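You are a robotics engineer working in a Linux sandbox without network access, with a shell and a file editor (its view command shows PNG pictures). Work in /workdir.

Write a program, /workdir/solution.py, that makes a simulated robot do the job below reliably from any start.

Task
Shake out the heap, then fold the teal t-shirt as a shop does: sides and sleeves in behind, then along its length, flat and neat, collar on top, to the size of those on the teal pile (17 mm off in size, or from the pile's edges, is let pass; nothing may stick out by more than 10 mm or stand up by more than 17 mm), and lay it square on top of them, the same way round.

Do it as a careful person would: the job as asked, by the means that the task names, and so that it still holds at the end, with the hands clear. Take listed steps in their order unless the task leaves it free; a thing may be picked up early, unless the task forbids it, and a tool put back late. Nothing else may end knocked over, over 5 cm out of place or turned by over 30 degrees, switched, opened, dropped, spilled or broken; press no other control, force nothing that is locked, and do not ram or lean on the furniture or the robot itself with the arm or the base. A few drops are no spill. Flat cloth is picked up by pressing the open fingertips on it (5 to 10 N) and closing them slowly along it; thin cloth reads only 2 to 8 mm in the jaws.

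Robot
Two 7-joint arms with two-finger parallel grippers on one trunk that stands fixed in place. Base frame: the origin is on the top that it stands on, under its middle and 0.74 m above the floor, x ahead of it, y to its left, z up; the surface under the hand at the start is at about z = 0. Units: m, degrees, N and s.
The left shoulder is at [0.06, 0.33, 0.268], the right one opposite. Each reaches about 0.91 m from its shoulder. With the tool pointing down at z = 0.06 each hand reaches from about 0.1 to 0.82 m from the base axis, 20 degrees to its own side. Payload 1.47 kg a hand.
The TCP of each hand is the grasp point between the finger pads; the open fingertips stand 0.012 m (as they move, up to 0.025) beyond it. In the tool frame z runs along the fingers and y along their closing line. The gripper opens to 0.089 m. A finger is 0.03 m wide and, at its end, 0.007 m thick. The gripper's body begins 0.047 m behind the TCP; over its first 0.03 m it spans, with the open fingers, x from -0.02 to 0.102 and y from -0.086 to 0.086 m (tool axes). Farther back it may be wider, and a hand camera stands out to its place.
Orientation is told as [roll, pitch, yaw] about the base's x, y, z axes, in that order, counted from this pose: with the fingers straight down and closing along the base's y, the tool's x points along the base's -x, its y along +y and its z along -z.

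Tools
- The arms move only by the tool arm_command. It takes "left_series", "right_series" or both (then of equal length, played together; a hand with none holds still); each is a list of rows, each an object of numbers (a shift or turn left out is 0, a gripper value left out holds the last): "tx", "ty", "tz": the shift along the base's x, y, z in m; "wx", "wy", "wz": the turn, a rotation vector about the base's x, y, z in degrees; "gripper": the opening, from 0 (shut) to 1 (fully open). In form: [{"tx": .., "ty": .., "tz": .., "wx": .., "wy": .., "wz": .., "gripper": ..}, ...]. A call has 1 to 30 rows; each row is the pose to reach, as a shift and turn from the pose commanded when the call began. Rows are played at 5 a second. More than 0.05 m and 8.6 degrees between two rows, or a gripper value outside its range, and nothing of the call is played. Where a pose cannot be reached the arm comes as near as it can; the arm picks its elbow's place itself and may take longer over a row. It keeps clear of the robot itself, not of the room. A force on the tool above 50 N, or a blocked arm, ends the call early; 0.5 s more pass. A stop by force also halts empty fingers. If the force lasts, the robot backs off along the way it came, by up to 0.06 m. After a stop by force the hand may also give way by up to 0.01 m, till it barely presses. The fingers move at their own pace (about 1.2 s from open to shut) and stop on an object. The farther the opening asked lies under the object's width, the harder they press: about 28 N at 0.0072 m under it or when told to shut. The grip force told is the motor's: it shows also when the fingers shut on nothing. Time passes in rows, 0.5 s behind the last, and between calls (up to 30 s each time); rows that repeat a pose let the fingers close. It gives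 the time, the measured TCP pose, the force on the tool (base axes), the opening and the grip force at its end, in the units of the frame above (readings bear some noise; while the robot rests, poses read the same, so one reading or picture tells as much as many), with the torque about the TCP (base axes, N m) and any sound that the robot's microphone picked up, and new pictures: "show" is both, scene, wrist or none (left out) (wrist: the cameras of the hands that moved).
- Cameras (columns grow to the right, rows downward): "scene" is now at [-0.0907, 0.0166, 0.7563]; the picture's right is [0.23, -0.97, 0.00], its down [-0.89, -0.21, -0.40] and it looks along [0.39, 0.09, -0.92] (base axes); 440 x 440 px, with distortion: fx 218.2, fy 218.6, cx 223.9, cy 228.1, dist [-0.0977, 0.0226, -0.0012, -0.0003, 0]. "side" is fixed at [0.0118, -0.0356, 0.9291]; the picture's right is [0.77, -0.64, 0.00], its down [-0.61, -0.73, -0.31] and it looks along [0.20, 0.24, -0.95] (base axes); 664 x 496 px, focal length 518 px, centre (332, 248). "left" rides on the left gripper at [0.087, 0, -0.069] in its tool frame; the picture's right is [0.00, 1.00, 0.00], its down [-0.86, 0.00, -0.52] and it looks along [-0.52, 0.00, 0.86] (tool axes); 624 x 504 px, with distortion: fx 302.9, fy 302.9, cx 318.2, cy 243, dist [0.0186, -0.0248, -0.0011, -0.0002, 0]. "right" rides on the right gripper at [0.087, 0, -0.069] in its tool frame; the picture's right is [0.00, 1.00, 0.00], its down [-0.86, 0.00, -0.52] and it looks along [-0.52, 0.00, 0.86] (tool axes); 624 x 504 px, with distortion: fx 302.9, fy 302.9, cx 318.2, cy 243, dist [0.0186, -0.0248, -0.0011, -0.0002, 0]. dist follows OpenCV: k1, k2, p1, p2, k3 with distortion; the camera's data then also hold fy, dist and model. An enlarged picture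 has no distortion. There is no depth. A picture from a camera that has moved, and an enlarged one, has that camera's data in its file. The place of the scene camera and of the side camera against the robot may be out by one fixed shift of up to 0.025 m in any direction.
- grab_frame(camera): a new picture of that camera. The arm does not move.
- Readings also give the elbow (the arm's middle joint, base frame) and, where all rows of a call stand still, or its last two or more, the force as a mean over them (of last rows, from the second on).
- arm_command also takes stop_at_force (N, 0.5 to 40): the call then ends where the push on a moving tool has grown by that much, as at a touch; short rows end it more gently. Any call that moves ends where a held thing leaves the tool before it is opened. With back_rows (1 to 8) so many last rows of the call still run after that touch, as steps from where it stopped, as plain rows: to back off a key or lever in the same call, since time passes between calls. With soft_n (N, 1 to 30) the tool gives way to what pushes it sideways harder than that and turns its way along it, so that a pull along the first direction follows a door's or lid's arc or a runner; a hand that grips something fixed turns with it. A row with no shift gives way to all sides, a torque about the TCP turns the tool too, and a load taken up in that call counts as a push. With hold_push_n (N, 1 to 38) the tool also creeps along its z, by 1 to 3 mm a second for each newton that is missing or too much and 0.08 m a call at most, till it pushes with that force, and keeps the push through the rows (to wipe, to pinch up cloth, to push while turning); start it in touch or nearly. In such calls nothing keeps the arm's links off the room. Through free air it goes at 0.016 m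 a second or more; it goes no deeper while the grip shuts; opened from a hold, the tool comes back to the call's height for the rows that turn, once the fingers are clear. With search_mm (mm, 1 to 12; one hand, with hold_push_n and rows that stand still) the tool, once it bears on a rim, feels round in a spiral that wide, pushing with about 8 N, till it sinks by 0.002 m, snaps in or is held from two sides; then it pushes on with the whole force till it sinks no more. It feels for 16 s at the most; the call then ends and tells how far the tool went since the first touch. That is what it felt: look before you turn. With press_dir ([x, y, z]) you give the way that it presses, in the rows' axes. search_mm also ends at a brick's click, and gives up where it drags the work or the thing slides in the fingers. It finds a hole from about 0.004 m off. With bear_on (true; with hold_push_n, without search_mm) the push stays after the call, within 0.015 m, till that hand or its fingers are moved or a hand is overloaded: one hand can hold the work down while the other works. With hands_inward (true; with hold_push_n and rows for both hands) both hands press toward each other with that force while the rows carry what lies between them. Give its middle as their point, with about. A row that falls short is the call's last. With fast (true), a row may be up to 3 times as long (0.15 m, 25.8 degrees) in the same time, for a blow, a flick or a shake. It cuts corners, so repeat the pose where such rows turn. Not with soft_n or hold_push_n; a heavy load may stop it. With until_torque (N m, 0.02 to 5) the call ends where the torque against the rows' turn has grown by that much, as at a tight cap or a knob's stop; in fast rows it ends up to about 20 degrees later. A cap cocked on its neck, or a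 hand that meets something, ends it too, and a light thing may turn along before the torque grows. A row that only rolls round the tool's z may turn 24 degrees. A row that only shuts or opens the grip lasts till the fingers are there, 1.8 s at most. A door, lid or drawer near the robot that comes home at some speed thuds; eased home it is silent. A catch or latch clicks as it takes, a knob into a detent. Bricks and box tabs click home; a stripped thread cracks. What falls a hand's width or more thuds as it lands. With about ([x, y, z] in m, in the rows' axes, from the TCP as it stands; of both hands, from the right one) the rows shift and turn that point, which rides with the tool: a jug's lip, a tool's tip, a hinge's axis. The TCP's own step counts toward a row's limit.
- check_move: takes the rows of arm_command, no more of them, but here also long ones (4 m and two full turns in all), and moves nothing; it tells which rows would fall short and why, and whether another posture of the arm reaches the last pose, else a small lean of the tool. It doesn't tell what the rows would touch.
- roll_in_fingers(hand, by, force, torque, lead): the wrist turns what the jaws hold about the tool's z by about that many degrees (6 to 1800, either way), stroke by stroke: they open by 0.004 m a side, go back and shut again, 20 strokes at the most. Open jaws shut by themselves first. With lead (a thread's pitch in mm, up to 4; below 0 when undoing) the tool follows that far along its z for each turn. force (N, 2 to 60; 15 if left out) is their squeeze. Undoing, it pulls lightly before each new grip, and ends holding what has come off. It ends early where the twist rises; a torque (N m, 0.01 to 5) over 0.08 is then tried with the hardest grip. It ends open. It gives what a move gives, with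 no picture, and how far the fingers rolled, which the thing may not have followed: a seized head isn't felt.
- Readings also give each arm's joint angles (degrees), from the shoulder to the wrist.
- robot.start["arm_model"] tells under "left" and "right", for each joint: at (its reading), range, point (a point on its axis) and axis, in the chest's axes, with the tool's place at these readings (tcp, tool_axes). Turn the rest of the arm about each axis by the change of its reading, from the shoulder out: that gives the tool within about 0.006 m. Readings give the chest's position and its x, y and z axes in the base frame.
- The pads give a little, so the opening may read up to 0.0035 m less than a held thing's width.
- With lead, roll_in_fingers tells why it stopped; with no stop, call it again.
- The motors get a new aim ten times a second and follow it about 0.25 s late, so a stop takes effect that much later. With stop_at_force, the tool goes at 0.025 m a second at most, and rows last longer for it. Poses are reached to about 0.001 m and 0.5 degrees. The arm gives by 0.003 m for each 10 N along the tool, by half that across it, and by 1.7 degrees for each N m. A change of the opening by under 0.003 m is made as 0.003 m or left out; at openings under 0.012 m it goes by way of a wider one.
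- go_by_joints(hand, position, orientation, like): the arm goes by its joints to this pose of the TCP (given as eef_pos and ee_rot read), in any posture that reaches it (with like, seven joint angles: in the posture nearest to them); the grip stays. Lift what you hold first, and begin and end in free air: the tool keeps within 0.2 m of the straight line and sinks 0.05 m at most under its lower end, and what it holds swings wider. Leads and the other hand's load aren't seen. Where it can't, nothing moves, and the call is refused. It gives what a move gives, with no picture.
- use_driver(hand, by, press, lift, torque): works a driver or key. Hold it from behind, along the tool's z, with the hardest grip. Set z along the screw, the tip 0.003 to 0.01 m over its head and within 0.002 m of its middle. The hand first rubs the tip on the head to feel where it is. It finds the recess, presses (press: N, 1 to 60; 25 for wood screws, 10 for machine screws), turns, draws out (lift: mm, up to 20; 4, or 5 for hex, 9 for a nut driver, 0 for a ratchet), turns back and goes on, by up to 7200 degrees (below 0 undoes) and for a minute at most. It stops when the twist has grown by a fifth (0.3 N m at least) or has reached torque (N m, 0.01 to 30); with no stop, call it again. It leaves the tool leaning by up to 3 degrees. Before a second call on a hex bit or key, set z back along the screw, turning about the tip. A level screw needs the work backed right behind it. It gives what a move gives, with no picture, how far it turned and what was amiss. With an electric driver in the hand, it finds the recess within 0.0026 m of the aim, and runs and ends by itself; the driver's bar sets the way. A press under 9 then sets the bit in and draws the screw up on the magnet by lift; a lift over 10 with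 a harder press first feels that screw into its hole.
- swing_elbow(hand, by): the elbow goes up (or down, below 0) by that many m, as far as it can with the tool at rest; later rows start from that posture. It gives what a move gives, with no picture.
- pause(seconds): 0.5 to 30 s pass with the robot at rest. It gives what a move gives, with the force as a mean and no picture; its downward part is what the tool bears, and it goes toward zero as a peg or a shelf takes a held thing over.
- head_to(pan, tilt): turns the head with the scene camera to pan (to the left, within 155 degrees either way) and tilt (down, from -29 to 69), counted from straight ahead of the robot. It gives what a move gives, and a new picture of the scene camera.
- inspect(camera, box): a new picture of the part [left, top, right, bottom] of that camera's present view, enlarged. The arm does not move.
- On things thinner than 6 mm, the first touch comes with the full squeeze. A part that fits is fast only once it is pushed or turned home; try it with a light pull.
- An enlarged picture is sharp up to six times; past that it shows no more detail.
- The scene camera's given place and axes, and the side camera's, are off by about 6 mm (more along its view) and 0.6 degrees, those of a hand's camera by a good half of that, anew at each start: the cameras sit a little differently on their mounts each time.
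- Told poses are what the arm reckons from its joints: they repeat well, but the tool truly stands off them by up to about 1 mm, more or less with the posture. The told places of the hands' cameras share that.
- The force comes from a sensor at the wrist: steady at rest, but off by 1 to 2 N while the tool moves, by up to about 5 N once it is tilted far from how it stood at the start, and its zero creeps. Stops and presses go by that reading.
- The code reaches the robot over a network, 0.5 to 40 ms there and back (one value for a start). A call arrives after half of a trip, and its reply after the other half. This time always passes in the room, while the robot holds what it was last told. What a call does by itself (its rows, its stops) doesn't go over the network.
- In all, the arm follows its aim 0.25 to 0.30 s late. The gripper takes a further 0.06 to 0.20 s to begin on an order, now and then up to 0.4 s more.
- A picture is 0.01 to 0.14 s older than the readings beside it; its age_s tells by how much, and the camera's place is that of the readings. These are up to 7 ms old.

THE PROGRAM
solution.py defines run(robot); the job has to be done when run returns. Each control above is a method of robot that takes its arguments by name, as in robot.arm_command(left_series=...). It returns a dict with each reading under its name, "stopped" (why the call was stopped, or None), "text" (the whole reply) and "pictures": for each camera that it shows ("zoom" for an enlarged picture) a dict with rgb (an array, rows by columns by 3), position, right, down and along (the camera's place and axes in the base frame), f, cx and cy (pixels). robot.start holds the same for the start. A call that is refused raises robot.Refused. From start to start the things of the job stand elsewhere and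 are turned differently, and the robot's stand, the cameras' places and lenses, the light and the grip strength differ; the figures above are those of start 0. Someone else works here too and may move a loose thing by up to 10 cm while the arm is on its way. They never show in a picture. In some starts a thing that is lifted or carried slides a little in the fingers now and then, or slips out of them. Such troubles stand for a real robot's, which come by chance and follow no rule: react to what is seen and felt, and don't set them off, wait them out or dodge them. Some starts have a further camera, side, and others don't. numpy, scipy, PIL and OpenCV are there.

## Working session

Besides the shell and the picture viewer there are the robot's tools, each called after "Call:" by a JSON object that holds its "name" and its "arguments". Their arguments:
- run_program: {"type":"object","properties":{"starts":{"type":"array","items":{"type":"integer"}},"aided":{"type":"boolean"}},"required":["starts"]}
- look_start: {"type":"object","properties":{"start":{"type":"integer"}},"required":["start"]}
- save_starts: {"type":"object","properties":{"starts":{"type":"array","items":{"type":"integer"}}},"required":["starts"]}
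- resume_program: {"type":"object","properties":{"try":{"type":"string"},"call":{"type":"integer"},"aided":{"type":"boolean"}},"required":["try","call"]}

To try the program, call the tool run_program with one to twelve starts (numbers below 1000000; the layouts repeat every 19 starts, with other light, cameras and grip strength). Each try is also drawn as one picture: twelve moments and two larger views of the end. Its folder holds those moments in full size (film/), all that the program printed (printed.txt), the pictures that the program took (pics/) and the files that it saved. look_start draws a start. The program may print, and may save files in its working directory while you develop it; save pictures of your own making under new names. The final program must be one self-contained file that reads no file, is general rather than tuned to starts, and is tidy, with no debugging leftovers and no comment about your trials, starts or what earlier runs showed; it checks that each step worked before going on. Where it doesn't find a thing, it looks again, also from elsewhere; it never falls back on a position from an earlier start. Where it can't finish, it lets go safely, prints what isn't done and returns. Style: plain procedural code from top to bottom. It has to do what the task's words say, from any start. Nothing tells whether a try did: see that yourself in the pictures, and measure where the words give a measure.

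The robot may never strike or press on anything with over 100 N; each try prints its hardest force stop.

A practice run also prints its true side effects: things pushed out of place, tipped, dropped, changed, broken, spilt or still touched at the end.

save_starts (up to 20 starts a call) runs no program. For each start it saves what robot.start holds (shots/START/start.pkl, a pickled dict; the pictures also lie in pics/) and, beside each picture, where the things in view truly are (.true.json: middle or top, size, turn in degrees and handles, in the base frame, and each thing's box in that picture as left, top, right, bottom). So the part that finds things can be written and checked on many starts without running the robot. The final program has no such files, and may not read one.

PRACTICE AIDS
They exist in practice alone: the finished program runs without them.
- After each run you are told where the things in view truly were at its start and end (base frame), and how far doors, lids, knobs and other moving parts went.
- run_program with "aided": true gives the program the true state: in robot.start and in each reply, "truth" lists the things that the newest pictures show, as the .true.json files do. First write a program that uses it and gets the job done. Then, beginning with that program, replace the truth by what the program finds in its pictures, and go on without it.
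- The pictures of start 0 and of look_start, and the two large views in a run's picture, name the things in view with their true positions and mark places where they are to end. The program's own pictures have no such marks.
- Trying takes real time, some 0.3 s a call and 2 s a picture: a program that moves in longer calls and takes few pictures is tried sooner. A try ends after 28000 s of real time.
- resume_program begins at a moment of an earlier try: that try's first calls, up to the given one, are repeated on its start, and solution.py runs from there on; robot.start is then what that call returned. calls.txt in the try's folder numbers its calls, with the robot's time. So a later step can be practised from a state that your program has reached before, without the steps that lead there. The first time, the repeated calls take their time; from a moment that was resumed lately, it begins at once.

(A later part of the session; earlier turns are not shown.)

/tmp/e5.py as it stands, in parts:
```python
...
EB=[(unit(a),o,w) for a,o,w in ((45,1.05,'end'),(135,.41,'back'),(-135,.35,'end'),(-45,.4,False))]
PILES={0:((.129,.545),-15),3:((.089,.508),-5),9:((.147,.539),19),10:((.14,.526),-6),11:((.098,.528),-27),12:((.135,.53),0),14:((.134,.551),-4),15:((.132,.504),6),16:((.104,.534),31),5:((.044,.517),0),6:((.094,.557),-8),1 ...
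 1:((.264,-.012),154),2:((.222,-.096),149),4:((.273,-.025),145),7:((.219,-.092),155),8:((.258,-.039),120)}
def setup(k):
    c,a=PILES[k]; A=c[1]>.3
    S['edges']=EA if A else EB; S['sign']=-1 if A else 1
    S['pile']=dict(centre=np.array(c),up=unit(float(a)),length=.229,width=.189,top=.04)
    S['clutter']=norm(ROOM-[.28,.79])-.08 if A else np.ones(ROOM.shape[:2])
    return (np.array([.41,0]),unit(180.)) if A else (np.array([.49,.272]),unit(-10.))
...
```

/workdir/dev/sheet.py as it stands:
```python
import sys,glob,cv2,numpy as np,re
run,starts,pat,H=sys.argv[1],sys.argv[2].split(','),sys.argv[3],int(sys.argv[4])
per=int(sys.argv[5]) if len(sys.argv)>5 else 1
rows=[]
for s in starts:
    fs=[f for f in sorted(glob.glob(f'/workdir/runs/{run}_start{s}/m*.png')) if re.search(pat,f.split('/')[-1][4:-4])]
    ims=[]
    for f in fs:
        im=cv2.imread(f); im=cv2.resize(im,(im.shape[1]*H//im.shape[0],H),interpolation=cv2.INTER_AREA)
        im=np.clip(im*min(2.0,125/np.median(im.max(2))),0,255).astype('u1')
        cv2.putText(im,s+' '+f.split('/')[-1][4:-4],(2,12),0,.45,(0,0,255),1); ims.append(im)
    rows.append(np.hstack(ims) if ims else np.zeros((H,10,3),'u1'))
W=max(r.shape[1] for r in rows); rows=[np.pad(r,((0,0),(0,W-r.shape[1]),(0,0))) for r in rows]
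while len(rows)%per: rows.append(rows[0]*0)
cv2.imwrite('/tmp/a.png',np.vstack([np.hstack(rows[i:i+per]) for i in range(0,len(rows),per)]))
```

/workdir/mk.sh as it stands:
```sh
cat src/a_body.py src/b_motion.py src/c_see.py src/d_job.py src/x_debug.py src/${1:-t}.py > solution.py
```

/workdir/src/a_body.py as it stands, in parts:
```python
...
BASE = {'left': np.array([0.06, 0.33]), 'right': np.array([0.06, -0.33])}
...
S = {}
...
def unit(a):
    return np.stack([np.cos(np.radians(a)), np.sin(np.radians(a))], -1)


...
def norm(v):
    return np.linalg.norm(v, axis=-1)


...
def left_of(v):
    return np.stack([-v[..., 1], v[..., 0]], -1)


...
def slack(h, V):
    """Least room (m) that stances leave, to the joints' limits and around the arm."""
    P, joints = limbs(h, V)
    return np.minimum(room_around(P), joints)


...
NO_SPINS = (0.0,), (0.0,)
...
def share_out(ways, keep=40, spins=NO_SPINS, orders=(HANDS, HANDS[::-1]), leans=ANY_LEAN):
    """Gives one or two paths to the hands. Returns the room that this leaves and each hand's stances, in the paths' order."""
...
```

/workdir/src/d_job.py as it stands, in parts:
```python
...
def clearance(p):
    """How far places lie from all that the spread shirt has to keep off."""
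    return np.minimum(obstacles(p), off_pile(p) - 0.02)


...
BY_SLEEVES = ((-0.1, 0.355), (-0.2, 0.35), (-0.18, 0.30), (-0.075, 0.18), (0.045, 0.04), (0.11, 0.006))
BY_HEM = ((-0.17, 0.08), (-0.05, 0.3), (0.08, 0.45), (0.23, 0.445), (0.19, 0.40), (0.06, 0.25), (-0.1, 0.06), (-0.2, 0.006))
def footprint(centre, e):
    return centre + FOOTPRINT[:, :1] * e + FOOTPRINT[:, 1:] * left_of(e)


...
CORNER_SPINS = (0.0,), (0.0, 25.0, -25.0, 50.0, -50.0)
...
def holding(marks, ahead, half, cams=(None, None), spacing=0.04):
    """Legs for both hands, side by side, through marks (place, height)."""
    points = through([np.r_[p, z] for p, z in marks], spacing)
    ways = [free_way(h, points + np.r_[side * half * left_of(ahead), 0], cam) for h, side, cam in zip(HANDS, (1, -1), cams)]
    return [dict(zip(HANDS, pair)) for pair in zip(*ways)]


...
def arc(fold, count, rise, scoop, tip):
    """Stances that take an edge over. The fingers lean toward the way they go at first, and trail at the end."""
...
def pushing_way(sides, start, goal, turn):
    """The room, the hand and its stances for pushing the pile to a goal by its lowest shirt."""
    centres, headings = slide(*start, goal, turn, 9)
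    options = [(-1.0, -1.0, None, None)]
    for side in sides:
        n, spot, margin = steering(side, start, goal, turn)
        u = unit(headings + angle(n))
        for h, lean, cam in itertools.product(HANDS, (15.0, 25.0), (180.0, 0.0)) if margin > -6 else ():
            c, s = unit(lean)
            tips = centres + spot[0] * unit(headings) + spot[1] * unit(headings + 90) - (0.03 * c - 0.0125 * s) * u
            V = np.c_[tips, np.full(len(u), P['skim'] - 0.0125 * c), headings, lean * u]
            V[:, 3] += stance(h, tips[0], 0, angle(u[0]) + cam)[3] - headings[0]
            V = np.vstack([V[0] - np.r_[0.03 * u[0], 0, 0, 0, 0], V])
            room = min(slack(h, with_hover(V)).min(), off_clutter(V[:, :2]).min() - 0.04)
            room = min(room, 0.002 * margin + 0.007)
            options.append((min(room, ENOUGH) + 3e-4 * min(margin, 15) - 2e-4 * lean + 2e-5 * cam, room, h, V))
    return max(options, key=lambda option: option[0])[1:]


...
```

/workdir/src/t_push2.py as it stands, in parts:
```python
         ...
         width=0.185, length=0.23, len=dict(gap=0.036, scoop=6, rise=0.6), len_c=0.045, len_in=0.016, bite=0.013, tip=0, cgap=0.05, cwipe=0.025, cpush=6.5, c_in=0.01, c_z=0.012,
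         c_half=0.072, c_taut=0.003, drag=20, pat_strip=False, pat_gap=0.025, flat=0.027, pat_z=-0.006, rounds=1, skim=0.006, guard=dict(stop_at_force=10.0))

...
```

```bash
cd /workdir && for s in runs/029_start*; do echo "=== $s"; grep -v "truth\|edge\|elbow" $s/log.txt | sed -n '/work place/,$p' | cut -c1-300; done
```

```text
=== runs/029_start16
work place [0.39 0.  ] -180 -0.097
push left 0.013 [0.384 0.376] -50
    [-0.024, 0.549, -0.005, 167.542, 24.411, -5.393] [-123, -17, -33, -107, -63, -137, 3, -47]
   >> 31.5 stopped in row 11 (left hand): the force on the tool changed by as much as was asked; the commanded pose now lies on the row's line, as far along as the tool got [([0.0261, 0.3438, 0.5632], [0.0652, 0.5587, 0.0236]), ([-0.01, -0.3261, 0.5569], [0.425, -0.349, 0.2248])]
   F [0.4 0.6 1.2] [-0.06, 0.17, -0.05] [ 6.240000e-02  5.601000e-01 -5.000000e-03  1.551887e+02  2.258720e+01
 -1.095730e+01] 31.5
clutter 16 [0.21 0.72] [0.24 0.75]
pile {'centre': [0.177, 0.52], 'up': [0.926, 0.378], 'length': 0.224, 'width': 0.18, 'top': 0.039, 'disc': [0.154, 0.511]} 22.2
PILE 38.4 [0.181 0.522] 21.0 lower [-0.004  0.006] -1.0 seen off [-0.004 -0.002] 1.2
push left 0.029 [0.104 0.536] 10
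    [0.298, 0.486, -0.006, -22.779, -13.83, 5.808] [-20, -120, -110, -30, -50, 13]
   >> 47.9 stopped in row 10 (left hand): the force on the tool changed by as much as was asked; the commanded pose now lies on the row's line, as far along as the tool got [([0.0691, 0.3628, 0.5641], [0.2466, 0.5145, 0.0217]), ([-0.01, -0.3261, 0.5569], [0.425, -0.349, 0.2248])]
   F [-0.1 -0.5 -0.2] [0.1, -0.01, -0.02] [ 2.54400e-01  5.12200e-01 -5.80000e-03 -1.60263e+01 -1.43631e+01
  4.32900e+00] 47.9
clutter 49 [0.25 0.75] [0.32 0.81]
pile {'centre': [0.124, 0.538], 'up': [0.884, 0.468], 'length': 0.224, 'width': 0.179, 'top': 0.039, 'disc': [0.102, 0.526]} 27.9
PILE 56.7 [0.127 0.536] 27.0 lower [ 0.004 -0.002] -3.0 seen off [-0.003  0.002] 0.9
=== runs/029_start17
work place [0.39 0.  ] -180 -0.097
push left 0.014 [0.361 0.366] -10
    [0.1, 0.639, -0.005, 137.544, 18.445, -16.876] [-111, -29, -21, -119, -51, -141, 4, -59]
   >> 38.6 stopped in row 13 (left hand): the force on the tool changed by as much as was asked; the commanded pose now lies on the row's line, as far along as the tool got [([0.0769, 0.3659, 0.5629], [0.1897, 0.5515, 0.0236]), ([-0.0109, -0.329, 0.5569], [0.4253, -0.3494, 0.2248])]
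   F [0.3 0.2 0.5] [0.0, 0.09, -0.03] [ 1.875000e-01  5.539000e-01 -4.900000e-03  1.327777e+02  1.697820e+01
 -1.848680e+01] 38.6
pile {'centre': [0.283, 0.474], 'up': [0.998, -0.069], 'length': 0.226, 'width': 0.18, 'top': 0.036, 'disc': [0.258, 0.476]} -4.0
PILE 48.7 [0.281 0.467] -5.0 lower [-0.003  0.002] -1.0 seen off [0.002 0.007] 1.0
push left 0.024 [0.201 0.566] 7
    [0.377, 0.391, -0.006, -48.969, -9.847, 11.315] [-27, -113, -117, -23, -57, 9]
   >> 57.3 stopped in row 6 (left hand): the force on the tool changed by as much as was asked; the commanded pose now lies on the row's line, as far along as the tool got [([0.1279, 0.3349, 0.558], [0.3661, 0.4056, 0.0222]), ([-0.0112, -0.3291, 0.5571], [0.4253, -0.3494, 0.2249])]
   F [ 0.1 -0.4 -0.2] [0.05, 0.02, -0.01] [ 3.71600e-01  3.99500e-01 -5.30000e-03 -4.82738e+01 -1.00629e+01
  1.09903e+01] 57.3
pile {'centre': [0.274, 0.489], 'up': [0.998, -0.062], 'length': 0.229, 'width': 0.183, 'top': 0.036, 'disc': [0.249, 0.491]} -3.6
PILE 66.6 [0.271 0.487] -4.0 lower [ 0.    -0.002] -2.0 seen off [0.003 0.002] 0.4
=== runs/029_start18
work place [0.41 0.  ] -180 -0.096
push left 0.013 [0.417 0.35 ] -20
    [-0.005, 0.586, -0.005, 152.191, 22.113, -11.663] [-153, 13, -77, -63, -107, -93, -17, -3]
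   >> 34.5 stopped in row 7 (left hand): the force on the tool changed by as much as was asked; the commanded pose now lies on the row's line, as far along as the tool got [([0.042, 0.3759, 0.562], [0.027, 0.5779, 0.0241]), ([-0.0092, -0.324, 0.5569], [0.4257, -0.3491, 0.2249])]
   F [-0.1  0.1 -0.5] [0.0, -0.01, 0.03] [ 2.410000e-02  5.795000e-01 -4.400000e-03  1.504779e+02  2.162100e+01
 -1.235120e+01] 34.5
clutter 65 [0.22 0.72] [0.31 0.82]
pile {'centre': [0.147, 0.523], 'up': [0.879, -0.476], 'length': 0.229, 'width': 0.182, 'top': 0.033, 'disc': [0.125, 0.535]} -28.4
PILE 49.0 [0.144 0.518] -29.0 lower [-0.007  0.006] -2.0 seen off [0.003 0.005] 0.6
push left 0.018 [0.117 0.53 ] 1
    [0.273, 0.543, -0.006, 16.563, -14.378, -4.276] [4, -144, -54, -86, 6, -26]
   F [2.2 0.4 3.3] [-0.28, -0.03, 0.16] [ 2.42900e-01  5.51300e-01 -6.10000e-03  1.71924e+01 -1.43298e+01
 -4.43370e+00] 57.6
clutter 48 [0.25 0.75] [0.31 0.82]
pile {'centre': [0.122, 0.53], 'up': [0.887, -0.461], 'length': 0.225, 'width': 0.183, 'top': 0.033, 'disc': [0.099, 0.542]} -27.5
PILE 61.8 [0.118 0.525] -28.0 lower [-0.001  0.006] -3.0 seen off [0.004 0.005] 0.5
=== runs/029_start5
work place [0.39 0.  ] -180 -0.097
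push left 0.013 [0.404 0.295] -60
    [-0.091, 0.533, -0.005, 180.219, 25.0, 0.096] [-158, 18, -68, -72, -98, -102, -8, -12]
   >> 30.7 stopped in row 6 (left hand): the force on the tool changed by as much as was asked; the commanded pose now lies on the row's line, as far along as the tool got [([0.0279, 0.356, 0.5628], [-0.0589, 0.5391, 0.0235]), ([-0.0088, -0.3248, 0.5581], [0.4254, -0.3496, 0.2245])]
   F [-0.2 -0.3  0. ] [0.04, -0.03, 0.02] [-6.210000e-02  5.394000e-01 -5.000000e-03  1.765335e+02  2.493740e+01
 -1.791800e+00] 30.7
pile {'centre': [0.074, 0.521], 'up': [1.0, -0.013], 'length': 0.227, 'width': 0.184, 'top': 0.036, 'disc': [0.048, 0.521]} -0.8
PILE 45.1 [0.073 0.515] -1.0 lower [-0.001  0.001] -2.0 seen off [0.001 0.006] 0.2
push left 0.024 [0.044 0.515] 1
    [0.209, 0.545, -0.005, -0.755, -24.998, 0.33] [8, -148, -58, -82, 2, -22]
   F [ 2.3 -0.2  2.5] [-0.14, 0.08, 0.1] [ 1.79700e-01  5.41700e-01 -5.30000e-03  2.20400e-01 -2.49998e+01
 -9.62000e-02] 54.1
pile {'centre': [0.044, 0.522], 'up': [0.999, -0.039], 'length': 0.227, 'width': 0.188, 'top': 0.036, 'disc': [0.018, 0.523]} -2.3
PILE 59.9 [0.048 0.517] -3.0 lower [ 0.006 -0.001] -1.0 seen off [-0.004  0.005] 0.7
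```

```bash
cd /workdir
sed -i 's/itertools.product(HANDS, (15.0, 25.0), (180.0, 0.0))/itertools.product(HANDS, (10.0, 5.0), (180.0, 0.0))/; s/ - 2e-4 \* lean + 2e-5 \* cam/ + 2e-4 * lean + 2e-5 * cam/' src/d_job.py && sed -i 's/skim=0.006/skim=0.0025/' src/t_push2.py && sed -i 's/13:((.097,.555),16),/13:((.097,.555),16),17:((.198,.565),2),18:((.119,.527),-28),/' /tmp/e5.py && cp /tmp/e5.py dev/e5.py && sh mk.sh t_push2 && python3 dev/e5.py 0 3 5 6 9 10 11 12 13 14 15 16 17 18 1 2 4 7 8
```

```text
0 home room -0.258 [0.369 0.385] 0.0 carry 0.023 fwd 0.020 left [  0.051   0.651  -0.01  120.      5.     -8.66 ] back 0.010 left margins [-141, 1, -51, -89, -81, -119, 8, -29] (8, (1, -1)) 2.1s
3 home room -0.256 [0.389 0.308] -40.0 carry 0.025 fwd 0.004 left [ -0.006   0.599  -0.01  130.      6.428  -7.66 ] back 0.005 left margins [-151, 11, -61, -79, -91, -109, -1, -19] (11, (1, 0)) 2.7s
5 home room -0.266 [0.364 0.337] -70.0 carry -0.033 fwd 0.005 left [ -0.098   0.527  -0.01  180.     10.      0.   ] back 0.015 left margins [-154, 14, -76, -64, -106, -94, -16, -9] (14, (1, 0)) 2.0s
6 home room -0.260 [0.394 0.377] -20.0 carry 0.020 fwd 0.013 left [  0.004   0.653  -0.01  127.      6.018  -7.986] back 0.018 left margins [-147, 7, -57, -83, -87, -113, 3, -23] (7, (1, 0)) 2.3s
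9 home room -0.252 [0.387 0.379] -40.0 carry 0.025 fwd 0.015 left [  0.023   0.584  -0.01  154.      8.988  -4.384] back 0.023 left margins [-127, -13, -37, -103, -67, -133, 7, -43] (8, (1, -1)) 1.0s
10 home room -0.235 [0.4   0.386] -20.0 carry 0.021 fwd 0.012 left [  0.047   0.619  -0.01  129.      6.293  -7.771] back 0.022 left margins [-148, 8, -58, -82, -88, -112, 2, -22] (8, (1, 0)) 2.0s
11 home room -0.277 [0.478 0.268] -50.0 carry 0.016 fwd 0.008 left [ -0.039   0.572  -0.01  153.      8.91   -4.54 ] back 0.017 left margins [-142, 2, -88, -52, -118, -82, -28, 2] (8, (1, 1)) 5.9s
12 home room -0.239 [0.395 0.39 ] -20.0 carry 0.020 fwd 0.024 left [  0.033   0.612  -0.01  135.      7.071  -7.071] back 0.010 left margins [-142, 2, -52, -88, -82, -118, 8, -28] (4, (1, -1)) 1.8s
13 home room -0.259 [0.437 0.355] -60.0 carry 0.025 fwd 0.020 left [ -0.024   0.606  -0.01  151.      8.746  -4.848] back 0.014 left margins [-144, 4, -54, -86, -84, -116, 6, -26] (4, (1, 0)) 2.3s
14 home room -0.239 [0.394 0.391] -20.0 carry 0.020 fwd 0.022 left [  0.038   0.64   -0.01  131.      6.561  -7.547] back 0.012 left margins [-142, 2, -52, -88, -82, -118, 8, -28] (4, (1, -1)) 1.5s
15 home room -0.245 [0.412 0.364] -40.0 carry 0.025 fwd 0.012 left [  0.022   0.575  -0.01  141.      7.771  -6.293] back 0.022 left margins [-147, 7, -57, -83, -87, -113, 3, -23] (7, (1, 0)) 1.4s
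16 home room -0.283 [0.384 0.394] -50.0 carry 0.020 fwd 0.005 left [ -0.026   0.552  -0.01  166.      9.703  -2.419] back 0.016 left margins [-127, -13, -37, -103, -67, -133, 6, -43] (7, (1, -1)) 2.8s
17 home room -0.236 [0.378 0.385] -20.0 carry 0.025 fwd 0.022 left [  0.093   0.644  -0.01  137.      7.314  -6.82 ] back 0.034 left margins [-123, -17, -33, -107, -63, -137, 8, -47] (14, (1, -1)) 1.0s
18 home room -0.277 [0.459 0.267] -50.0 carry 0.021 fwd 0.010 left [ -0.015   0.578  -0.01  152.      8.829  -4.695] back 0.018 left margins [-144, 4, -86, -54, -116, -84, -26, 0] (6, (1, 1)) 7.0s
1 home room 0.008 [ 0.264 -0.012] 0.0 carry 0.008 fwd -0.020 right [  0.136  -0.041  -0.01  199.      9.455   3.256] back -0.020 right margins [-6, -134, -44, -96, 12, -36, -74, -126] (12, (1, 1)) 1.4s
2 home room -0.023 [0.282 0.024] 10.0 carry 0.024 fwd 0.013 left [   0.165   -0.205   -0.01  -121.       2.575    4.286] back 0.030 left margins [-69, -71, 19, -159, -15, -99, -11, -101] (19, (0, -1)) 3.4s
4 home room 0.008 [ 0.273 -0.025] 0.0 carry 0.008 fwd -0.018 left [   0.14    -0.034   -0.01  -170.       4.924    0.868] back -0.018 left margins [-15, -125, -35, -105, 13, -45, -65, -135] (13, (1, 1)) 1.5s
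7 home room -0.026 [0.279 0.028] 0.0 carry 0.024 fwd 0.015 left [   0.165   -0.203   -0.01  -115.       2.113    4.532] back 0.025 left margins [-68, -72, 18, -158, -10, -98, -12, -102] (18, (0, -1)) 2.8s
8 home room 0.013 [ 0.258 -0.039] 0.0 carry 0.013 fwd -0.030 left [  0.134   0.009  -0.01  -15.      4.83   -1.294] back -0.030 left margins [-40, -100, -10, -130, 1, -70, -40, -130] (1, (1, 1)) 1.4s
```

Call:
{"name": "run_program", "arguments": {"starts": [3,16,18,11], "aided": true}}

```text
start 3: the program ran to its end; ended at 86 s after 40 calls; force stops 0; side effects: none; picture: runs/030_start3/film.png
truly, at the start (base frame, m): teal t-shirt middle [0.151, 0.063, 0.032], its own corners (two of the hem, then the upper outer ends) [[0.155, -0.016, 0.001], [0.146, 0.056, 0.001], [0.249, 0.112, 0.001], [0.074, 0.008, 0.001]], the middle of its top edge [0.173, 0.147, 0.005], 20% lying open; folded teal t-shirt middle [0.089, 0.508, 0.031], turned -95.0 degrees
truly, at the end (base frame, m): teal t-shirt middle [0.151, 0.063, 0.032], its own corners (two of the hem, then the upper outer ends) [[0.155, -0.016, 0.001], [0.146, 0.056, 0.001], [0.249, 0.112, 0.001], [0.074, 0.008, 0.001]], the middle of its top edge [0.173, 0.147, 0.005], 20% lying open; folded teal t-shirt middle [0.096, 0.491, 0.031], turned -102.0 degrees; folded teal t-shirt middle [0.102, 0.492, 0.01], turned -104.0 degrees; duster middle [0.281, 0.764, 0.018], its own corners [[0.375, 0.816, 0.005], [0.372, 0.729, 0.01], [0.19, 0.757, 0.001], [0.243, 0.85, 0.001]], 25% lying open

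start 16: the program ran to its end; ended at 79 s after 36 calls; force stops 0; side effects: none; picture: runs/030_start16/film.png
truly, at the start (base frame, m): teal t-shirt middle [0.151, 0.063, 0.032], its own corners (two of the hem, then the upper outer ends) [[0.155, -0.016, 0.001], [0.146, 0.056, 0.001], [0.249, 0.112, 0.001], [0.074, 0.008, 0.001]], the middle of its top edge [0.173, 0.147, 0.005], 20% lying open; folded teal t-shirt middle [0.104, 0.534, 0.031], turned -59.0 degrees
truly, at the end (base frame, m): teal t-shirt middle [0.151, 0.063, 0.032], its own corners (two of the hem, then the upper outer ends) [[0.155, -0.016, 0.001], [0.146, 0.056, 0.001], [0.249, 0.112, 0.001], [0.074, 0.008, 0.001]], the middle of its top edge [0.173, 0.147, 0.005], 20% lying open; folded teal t-shirt middle [0.101, 0.539, 0.031], turned -61.0 degrees; folded teal t-shirt middle [0.105, 0.541, 0.01], turned -64.0 degrees; duster middle [0.281, 0.764, 0.018], its own corners [[0.375, 0.816, 0.005], [0.372, 0.729, 0.01], [0.19, 0.757, 0.001], [0.243, 0.85, 0.001]], 25% lying open

start 18: the program ran to its end; ended at 73 s after 40 calls; force stops 0; side effects: none; picture: runs/030_start18/film.png
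truly, at the start (base frame, m): teal t-shirt middle [0.169, 0.057, 0.032], its own corners (two of the hem, then the upper outer ends) [[0.165, 0.136, 0.001], [0.174, 0.064, 0.001], [0.071, 0.008, 0.001], [0.246, 0.112, 0.001]], the middle of its top edge [0.147, -0.027, 0.005], 20% lying open
truly, at the end (base frame, m): teal t-shirt middle [0.169, 0.057, 0.032], its own corners (two of the hem, then the upper outer ends) [[0.165, 0.136, 0.001], [0.174, 0.064, 0.001], [0.071, 0.008, 0.001], [0.246, 0.112, 0.001]], the middle of its top edge [0.147, -0.027, 0.005], 20% lying open; folded teal t-shirt middle [0.123, 0.541, 0.031], turned -129.0 degrees; folded teal t-shirt middle [0.128, 0.544, 0.01], turned -131.0 degrees; duster middle [0.281, 0.764, 0.018], its own corners [[0.374, 0.816, 0.005], [0.371, 0.729, 0.01], [0.189, 0.758, 0.001], [0.242, 0.85, 0.001]], 25% lying open

start 11: the program ran to its end; ended at 68 s after 39 calls; force stops 0; side effects: none; picture: runs/030_start11/film.png
truly, at the start (base frame, m): teal t-shirt middle [0.169, 0.057, 0.032], its own corners (two of the hem, then the upper outer ends) [[0.165, 0.136, 0.001], [0.174, 0.064, 0.001], [0.071, 0.008, 0.001], [0.246, 0.112, 0.001]], the middle of its top edge [0.147, -0.027, 0.005], 20% lying open; folded teal t-shirt middle [0.098, 0.528, 0.031], turned -117.0 degrees
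truly, at the end (base frame, m): teal t-shirt middle [0.169, 0.057, 0.032], its own corners (two of the hem, then the upper outer ends) [[0.165, 0.136, 0.001], [0.174, 0.064, 0.001], [0.071, 0.008, 0.001], [0.246, 0.112, 0.001]], the middle of its top edge [0.147, -0.027, 0.005], 20% lying open; folded teal t-shirt middle [0.103, 0.539, 0.031], turned -124.0 degrees; folded teal t-shirt middle [0.109, 0.543, 0.01], turned -126.0 degrees
```

```bash
cd /workdir; for s in runs/030_start*; do echo "=== $s"; grep -v "truth\|edge\|elbow\|clutter\|^pile" $s/log.txt | sed -n '/^PILE/,$p' | cut -c1-200; done
```

```text
=== runs/030_start11
PILE 18.6 [0.098 0.528] -27.0 lower [0.006 0.008] -3.0 seen off [0.002 0.001] 0.8
work place [0.39 0.  ] -180 -0.097
push left 0.008 [0.46  0.269] -50
    [-0.035, 0.576, -0.01, 153.79, 8.972, -4.417] [-145, 5, -85, -55, -115, -85, -25, -2]
   >> 39.1 stopped in row 14 (left hand): the force on the tool changed by as much as was asked; the commanded pose now lies on the row's line, as far along as the tool got [([0.0289, 0.3278, 0.5641],
   F [0.1 0.1 0.1] [-0.01, 0.02, -0.01] [ 1.0260e-01  5.6640e-01 -1.0000e-02  1.3970e+02  7.4741e+00 -6.3385e+00] 39.1
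PILE 47.2 [0.21 0.48] -40.0 lower [0.003 0.005] -2.0 seen off [0.    0.001] 1.0
push left 0.007 [0.1   0.529] 13
    [0.339, 0.416, -0.01, -39.021, -7.769, 6.296] [11, -151, -61, -79, -1, -19]
   F [ 0.5  0.2 -0.2] [0.01, 0.01, -0.01] [ 2.40100e-01  4.93700e-01 -9.80000e-03 -2.62092e+01 -8.97190e+00
  4.41650e+00] 59.2
PILE 67.8 [0.103 0.539] -34.0 lower [0.003 0.007] -2.0 seen off [-0.003  0.001] 1.1
=== runs/030_start16
PILE 17.9 [0.104 0.534] 31.0 lower [0.008 0.001] -3.0 seen off [0.    0.001] 1.5
work place [0.39 0.  ] -180 -0.097
push left 0.006 [0.404 0.375] -60
    [-0.029, 0.55, -0.01, 167.476, 9.762, -2.169] [-129, -11, -39, -101, -69, -131, 6, -41]
   F [-0.3 -0.2  0.5] [0.03, 0.02, -0.01] [ 3.499000e-01  4.976000e-01 -9.800000e-03  1.074768e+02  3.003200e+00
 -9.538400e+00] 45.9
PILE 49.6 [0.409 0.385] -15.0 lower [0.006 0.002] -2.0 seen off [-0.002  0.002] 0.9
push left 0.018 [0.104 0.535] 47
    [0.485, 0.287, -0.01, -59.095, -5.136, 8.58] [-15, -125, -105, -35, -45, 11]
   F [ 0.7 -0.2  0.2] [0.05, 0.01, -0.01] [ 2.29800e-01  5.23500e-01 -9.80000e-03 -1.25232e+01 -9.76210e+00
  2.16830e+00] 70.9
PILE 78.9 [0.101 0.539] 29.0 lower [ 0.004 -0.   ] -3.0 seen off [-0.002  0.001] 1.3
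=== runs/030_start18
PILE 18.7 [0.119 0.527] -28.0 lower [0.007 0.007] -3.0 seen off [-0.002  0.002] 0.2
work place [0.41 0.  ] -180 -0.096
push left 0.01 [0.477 0.269] -50
    [-0.017, 0.577, -0.01, 152.152, 8.842, -4.671] [-143, 3, -87, -53, -117, -83, -27, -1]
   >> 41.5 stopped in row 16 (left hand): the force on the tool changed by as much as was asked; the commanded pose now lies on the row's line, as far along as the tool got [([0.0419, 0.3411, 0.5648],
   F [-0.1  0.5 -0.3] [-0.06, -0.01, 0.01] [ 1.580000e-01  5.598000e-01 -9.900000e-03  1.340735e+02  6.812100e+00
 -7.462900e+00] 41.5
PILE 53.5 [0.257 0.462] -45.0 lower [0.004 0.004] -3.0 seen off [0.005 0.003] -0.1
push left 0.016 [0.117 0.529] 17
    [0.386, 0.39, -0.01, -45.106, -7.058, 7.084] [7, -147, -57, -83, 3, -23]
   F [ 0.4  0.9 -0.4] [-0.13, 0.0, -0.01] [ 2.57600e-01  4.94400e-01 -9.80000e-03 -2.78473e+01 -8.84200e+00
  4.67120e+00] 67.0
PILE 72.9 [0.123 0.541] -39.0 lower [0.002 0.005] -2.0 seen off [0.004 0.005] 0.3
=== runs/030_start3
PILE 22.0 [0.089 0.508] -5.0 lower [ 0.01 -0.  ] -2.0 seen off [0.007 0.003] 1.8
work place [0.39 0.  ] -180 -0.097
push left 0.006 [0.376 0.331] -40
    [-0.004, 0.602, -0.01, 131.776, 6.662, -7.458] [-150, 10, -60, -80, -90, -110, 0, -20]
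   F [-0.2  0.1  0.4] [0.0, -0.01, -0.01] [ 3.57800e-01  4.65300e-01 -9.80000e-03  9.17773e+01  3.10100e-01
 -9.99520e+00] 49.7
PILE 57.4 [0.341 0.324] -55.0 lower [0.005 0.003] -2.0 seen off [0.006 0.001] 1.2
push left 0.016 [0.096 0.511] 51
    [0.432, 0.212, -0.01, -53.811, -5.904, 8.071] [12, -152, -78, -62, -18, -5]
   F [ 0.5 -0.3  0.6] [0.02, -0.02, 0.01] [ 2.3760e-01  5.0510e-01 -9.8000e-03 -3.2227e+00 -9.9842e+00  5.6220e-01] 79.7
PILE 86.2 [0.096 0.491] -12.0 lower [0.006 0.002] -2.0 seen off [0.003 0.006] 1.4
```

```bash
cd /workdir
cat > /tmp/b1.py <<'E'
exec(open('/workdir/dev/e5.py').read().split("if __name__")[0])
k=int(sys.argv[1]); setup(k)
def parts(centre,e):
    d=left_of(e)
    def room(folds, spins):
        ways = [arc((centre + s0 * e + t0 * d, centre + s1 * e + t1 * d, along, 0.01), 3, 0.5, 0, 0) for s0, t0, s1, t1, along in folds]
        return share_out(ways, 12, spins)[0]
    n=[room([(-0.215, t, 0.185, t, d) for t in (0.068, -0.068)], NO_SPINS)]
    n+=[room([(0.1, side * 0.2, 0.1, -side * 0.01, e), (-0.2, side * 0.155, -0.2, side * 0.04, e)], CORNER_SPINS) for side in (1, -1)]
    for half, stroke in ((0.235, BY_SLEEVES[1::2]), (0.145, BY_HEM[3::2])):
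        n+=[min(min(slack(h, V), norm(V[:2] - BASE[h]) - 0.14) for s, z in stroke for h, V in holding([(centre + s * e, z)], S['sign'] * e, half)[0].items())]
    return n
out=[]
for a in (-40,-30,-20,-10,0,10,20):
  for x in np.arange(.42,.58,.03):
    for y in np.arange(.14,.36,.03):
        c=np.array([x,y]); e=unit(float(a)); cl=clearance(footprint(c,e)).min()
        if cl>-0.02:
            n=parts(c,e); out.append((min(min(n),cl+.01),a,c,cl,np.array(n)))
for o in sorted(out,key=lambda o:-o[0])[:14]: print('%.3f'%o[0],o[1],o[2],'clear %.3f'%o[3],o[4])
E
(python3 /tmp/b1.py 2 > /tmp/o2 & python3 /tmp/b1.py 1 > /tmp/o1; wait); echo start2; cat /tmp/o2; echo start1; cat /tmp/o1; grep -v "truth\|edge\|elbow\|clutter\|^pile\|press\|pinched" runs/026_start2/log.txt | cut -c1-220 | tail -n 32
```

```text
start2
0.024 -20 [0.42 0.2 ] clear 0.028 [0.024 0.025 0.025 0.027 0.025]
0.024 -10 [0.42 0.26] clear 0.062 [0.024 0.025 0.025 0.027 0.026]
0.024 -10 [0.45 0.23] clear 0.027 [0.024 0.025 0.025 0.027 0.025]
0.024 -20 [0.42 0.23] clear 0.050 [0.024 0.025 0.025 0.027 0.025]
0.022 -30 [0.42 0.2 ] clear 0.024 [0.022 0.025 0.025 0.026 0.026]
0.021 -20 [0.45 0.23] clear 0.028 [0.025 0.021 0.025 0.026 0.028]
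0.017 -20 [0.42 0.17] clear 0.007 [0.024 0.025 0.025 0.026 0.027]
0.017 -20 [0.45 0.2 ] clear 0.007 [0.025 0.025 0.025 0.027 0.025]
0.017 0 [0.48 0.26] clear 0.015 [0.017 0.018 0.025 0.025 0.027]
0.016 -10 [0.48 0.23] clear 0.006 [0.024 0.025 0.025 0.025 0.029]
0.016 -10 [0.45 0.2 ] clear 0.006 [0.018 0.025 0.025 0.028 0.028]
0.015 -10 [0.45 0.26] clear 0.049 [0.024 0.015 0.025 0.027 0.03 ]
0.014 -40 [0.42 0.2 ] clear 0.024 [0.019 0.014 0.025 0.021 0.026]
0.013 -10 [0.42 0.23] clear 0.039 [0.013 0.024 0.025 0.027 0.025]
start1
0.016 -20 [0.45 0.23] clear 0.006 [0.025 0.021 0.025 0.026 0.028]
0.013 -10 [0.42 0.26] clear 0.003 [0.024 0.025 0.025 0.027 0.026]
0.011 -10 [0.51 0.26] clear 0.006 [0.025 0.011 0.025 0.026 0.029]
0.011 -20 [0.48 0.23] clear 0.007 [0.025 0.011 0.025 0.026 0.027]
0.008 -20 [0.42 0.26] clear 0.007 [0.008 0.009 0.025 0.028 0.026]
0.007 -10 [0.45 0.26] clear -0.003 [0.024 0.015 0.025 0.027 0.03 ]
0.007 0 [0.45 0.29] clear -0.002 [0.019 0.007 0.025 0.027 0.027]
0.004 -10 [0.48 0.26] clear 0.010 [0.025 0.004 0.025 0.026 0.026]
0.003 -30 [0.45 0.2 ] clear -0.007 [0.025 0.025 0.025 0.026 0.029]
0.002 -10 [0.42 0.29] clear 0.025 [0.016 0.002 0.025 0.027 0.026]
0.000 -20 [0.42 0.23] clear -0.010 [0.024 0.025 0.025 0.027 0.025]
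-0.000 -20 [0.45 0.26] clear 0.020 [ 0.025 -0.     0.025  0.028  0.027]
-0.003 0 [0.48 0.29] clear 0.011 [ 0.004 -0.003  0.025  0.027  0.025]
-0.003 -10 [0.51 0.29] clear 0.027 [ 0.024 -0.003  0.025  0.028  0.027]
      swing left 126.5 [0.029 0.049 0.07 ]
      swing left 129.6 [0.091 0.114 0.104]
      swing right 130.4 [0.028 0.036 0.034]
laid t 133.9 | l [0.583, 0.431, 0.03] F0.1 gap 0.002 q[-3, 28, -8, 113, 6, 37, -106] | r [0.494, -0.068, 0.032] F1.0 gap 0.0017 q[34, 24, -3, 119, 2, 35, 86]
== lay_by_hem 135.0
      swing right 139.3 [0.028 0.041]
hem 0.318 [[0.31, 0.382], [0.258, 0.068]] area 0.1021
hem room 0.025 {'left': [0.321, 0.36, 0.002, 80.597, -1.634, -9.866], 'right': [0.275, 0.086, 0.002, 80.597, 0.0, 0.0]}
laid t 163.6 | l [0.257, 0.372, 0.032] F0.3 gap 0.0031 q[-30, -13, 20, 166, 7, 44, 62] | r [0.21, 0.09, 0.032] F2.7 gap 0.002 q[61, 16, 8, 133, -5, 30, -5]
== fold_sides 166.0
      swing right 170.8 [0.033 0.039 0.045]
      swing left 172.7 [0.025 0.03 ]
      swing right 173.6 [0.044 0.049]
open -7 [0.21  0.244] width 0.329 lengths [0.424 0.423] 0.445 sleeves [0.202 0.21 ] area 0.1451
side 0.092 [0.071 0.072 0.072 0.073 0.084 0.109 0.094] 0.11
turn over: room 0.025 {'left': ([0.553, 0.396, 0.001, -7.5, 0.0, -0.0], [0.526, 0.184, 0.012, -7.5, 0.0, 0.0]), 'right': ([0.248, 0.398, 0.001, 122.5, -16.119, 25.302], [0.229, 0.254, 0.008, 122.5, -5.373, 8.434])}
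over t 187.3 | l [0.529, 0.209, 0.036] F0.1 gap 0.002 q[8, 20, 6, 125, -3, 33, 9] | r [0.228, 0.286, 0.035] F0.6 gap 0.002 q[70, 41, 2, 91, 8, 40, -56]
      swing right 195.2 [0.049 0.061 0.071]
      swing right 197.4 [0.069 0.069 0.069]
      swing left 201.1 [0.048 0.051 0.057]
      swing left 202.9 [0.057 0.063 0.069]
      swing left 205.0 [0.069 0.075]
side 0.092 [-0.009 -0.001  0.003  0.004  0.004  0.005  0.006] 0.006
side 0.089 [0.071 0.07  0.07  0.071 0.074 0.108 0.091] 0.119
turn over: room 0.025 {'left': ([0.495, 0.009, 0.001, -7.5, 0.0, 0.0], [0.523, 0.227, 0.012, -7.5, 0.0, 0.0]), 'right': ([0.209, 0.088, 0.001, -7.5, 0.0, 0.0], [0.228, 0.233, 0.008, -7.5, 0.0, 0.0])}
over t 217.0 | l [0.52, 0.204, 0.038] F2.6 gap 0.0027 q[-2, 20, 17, 126, -11, 34, 16] | r [0.224, 0.208, 0.033] F1.0 gap 0.0024 q[55, 34, 18, 105, -15, 43, 90]
side 0.089 [-0.002 -0.003 -0.009 -0.018 -0.026 -0.029 -0.03 ] -0.0
== fold_length 236.4
strip widths [0.172 0.18  0.175 0.174 0.174] length 0.447
turn over: room -0.02 {'left': ([0.213, 0.304, 0.001, -93.0, 3.375, -50.245], [0.619, 0.282, 0.016, -93.0, -2.617, -49.931]), 'right': ([0.205, 0.17, 0.001, 87.0, 5.992, -0.314], [0.614, 0.148, 0.016, 87.0, 0.0, 0.0])}
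!! Spoilt the hem is out of reach
end t 242.4 | l [0.377, 0.513, 0.224] F-0.1 gap 0.0887 q[-47, -24, 16, 141, 8, 57, -6] | r [0.425, -0.35, 0.225] F0.1 gap 0.0884 q[6, -24, -8, 141, -4, 57, 3]
```

```bash
cd /workdir && ls runs/026_start0/m*.png runs/026_start11/m*.png | tr '\n' ' '; python3 dev/sheet.py 026 0,11 'rpacket|rpiled|rpatted' 250 1
```

```text
runs/026_start0/m01_search.png runs/026_start0/m02_rpile.png runs/026_start0/m03_heap.png runs/026_start0/m04_dragged.png runs/026_start0/m05_hang.png runs/026_start0/m06_first.png runs/026_start0/m07_open.png runs/026_start0/m08_side.png runs/026_start0/m09_side.png runs/026_start0/m10_rpacket.png runs/026_start0/m11_rpacket.png runs/026_start0/m12_packet.png runs/026_start0/m13_search.png runs/026_start0/m14_search.png runs/026_start0/m15_hang.png runs/026_start0/m16_down.png runs/026_start11/m01_search.png runs/026_start11/m02_rpile.png runs/026_start11/m03_heap.png runs/026_start11/m04_dragged.png runs/026_start11/m05_hang.png runs/026_start11/m06_first.png runs/026_start11/m07_open.png runs/026_start11/m08_side.png runs/026_start11/m09_side.png runs/026_start11/m10_strip.png runs/026_start11/m11_rpacket.png runs/026_start11/m12_rpacket.png runs/026_start11/m13_packet.png runs/026_start11/m14_search.png runs/026_start11/m15_search.png runs/026_start11/m16_hang.png runs/026_start11/m17_down.png runs/026_start11/m18_rpiled.png runs/026_start11/m19_rpiled.png runs/026_start11/m20_rpiled.png runs/026_start11/m21_rpatted.png 
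```

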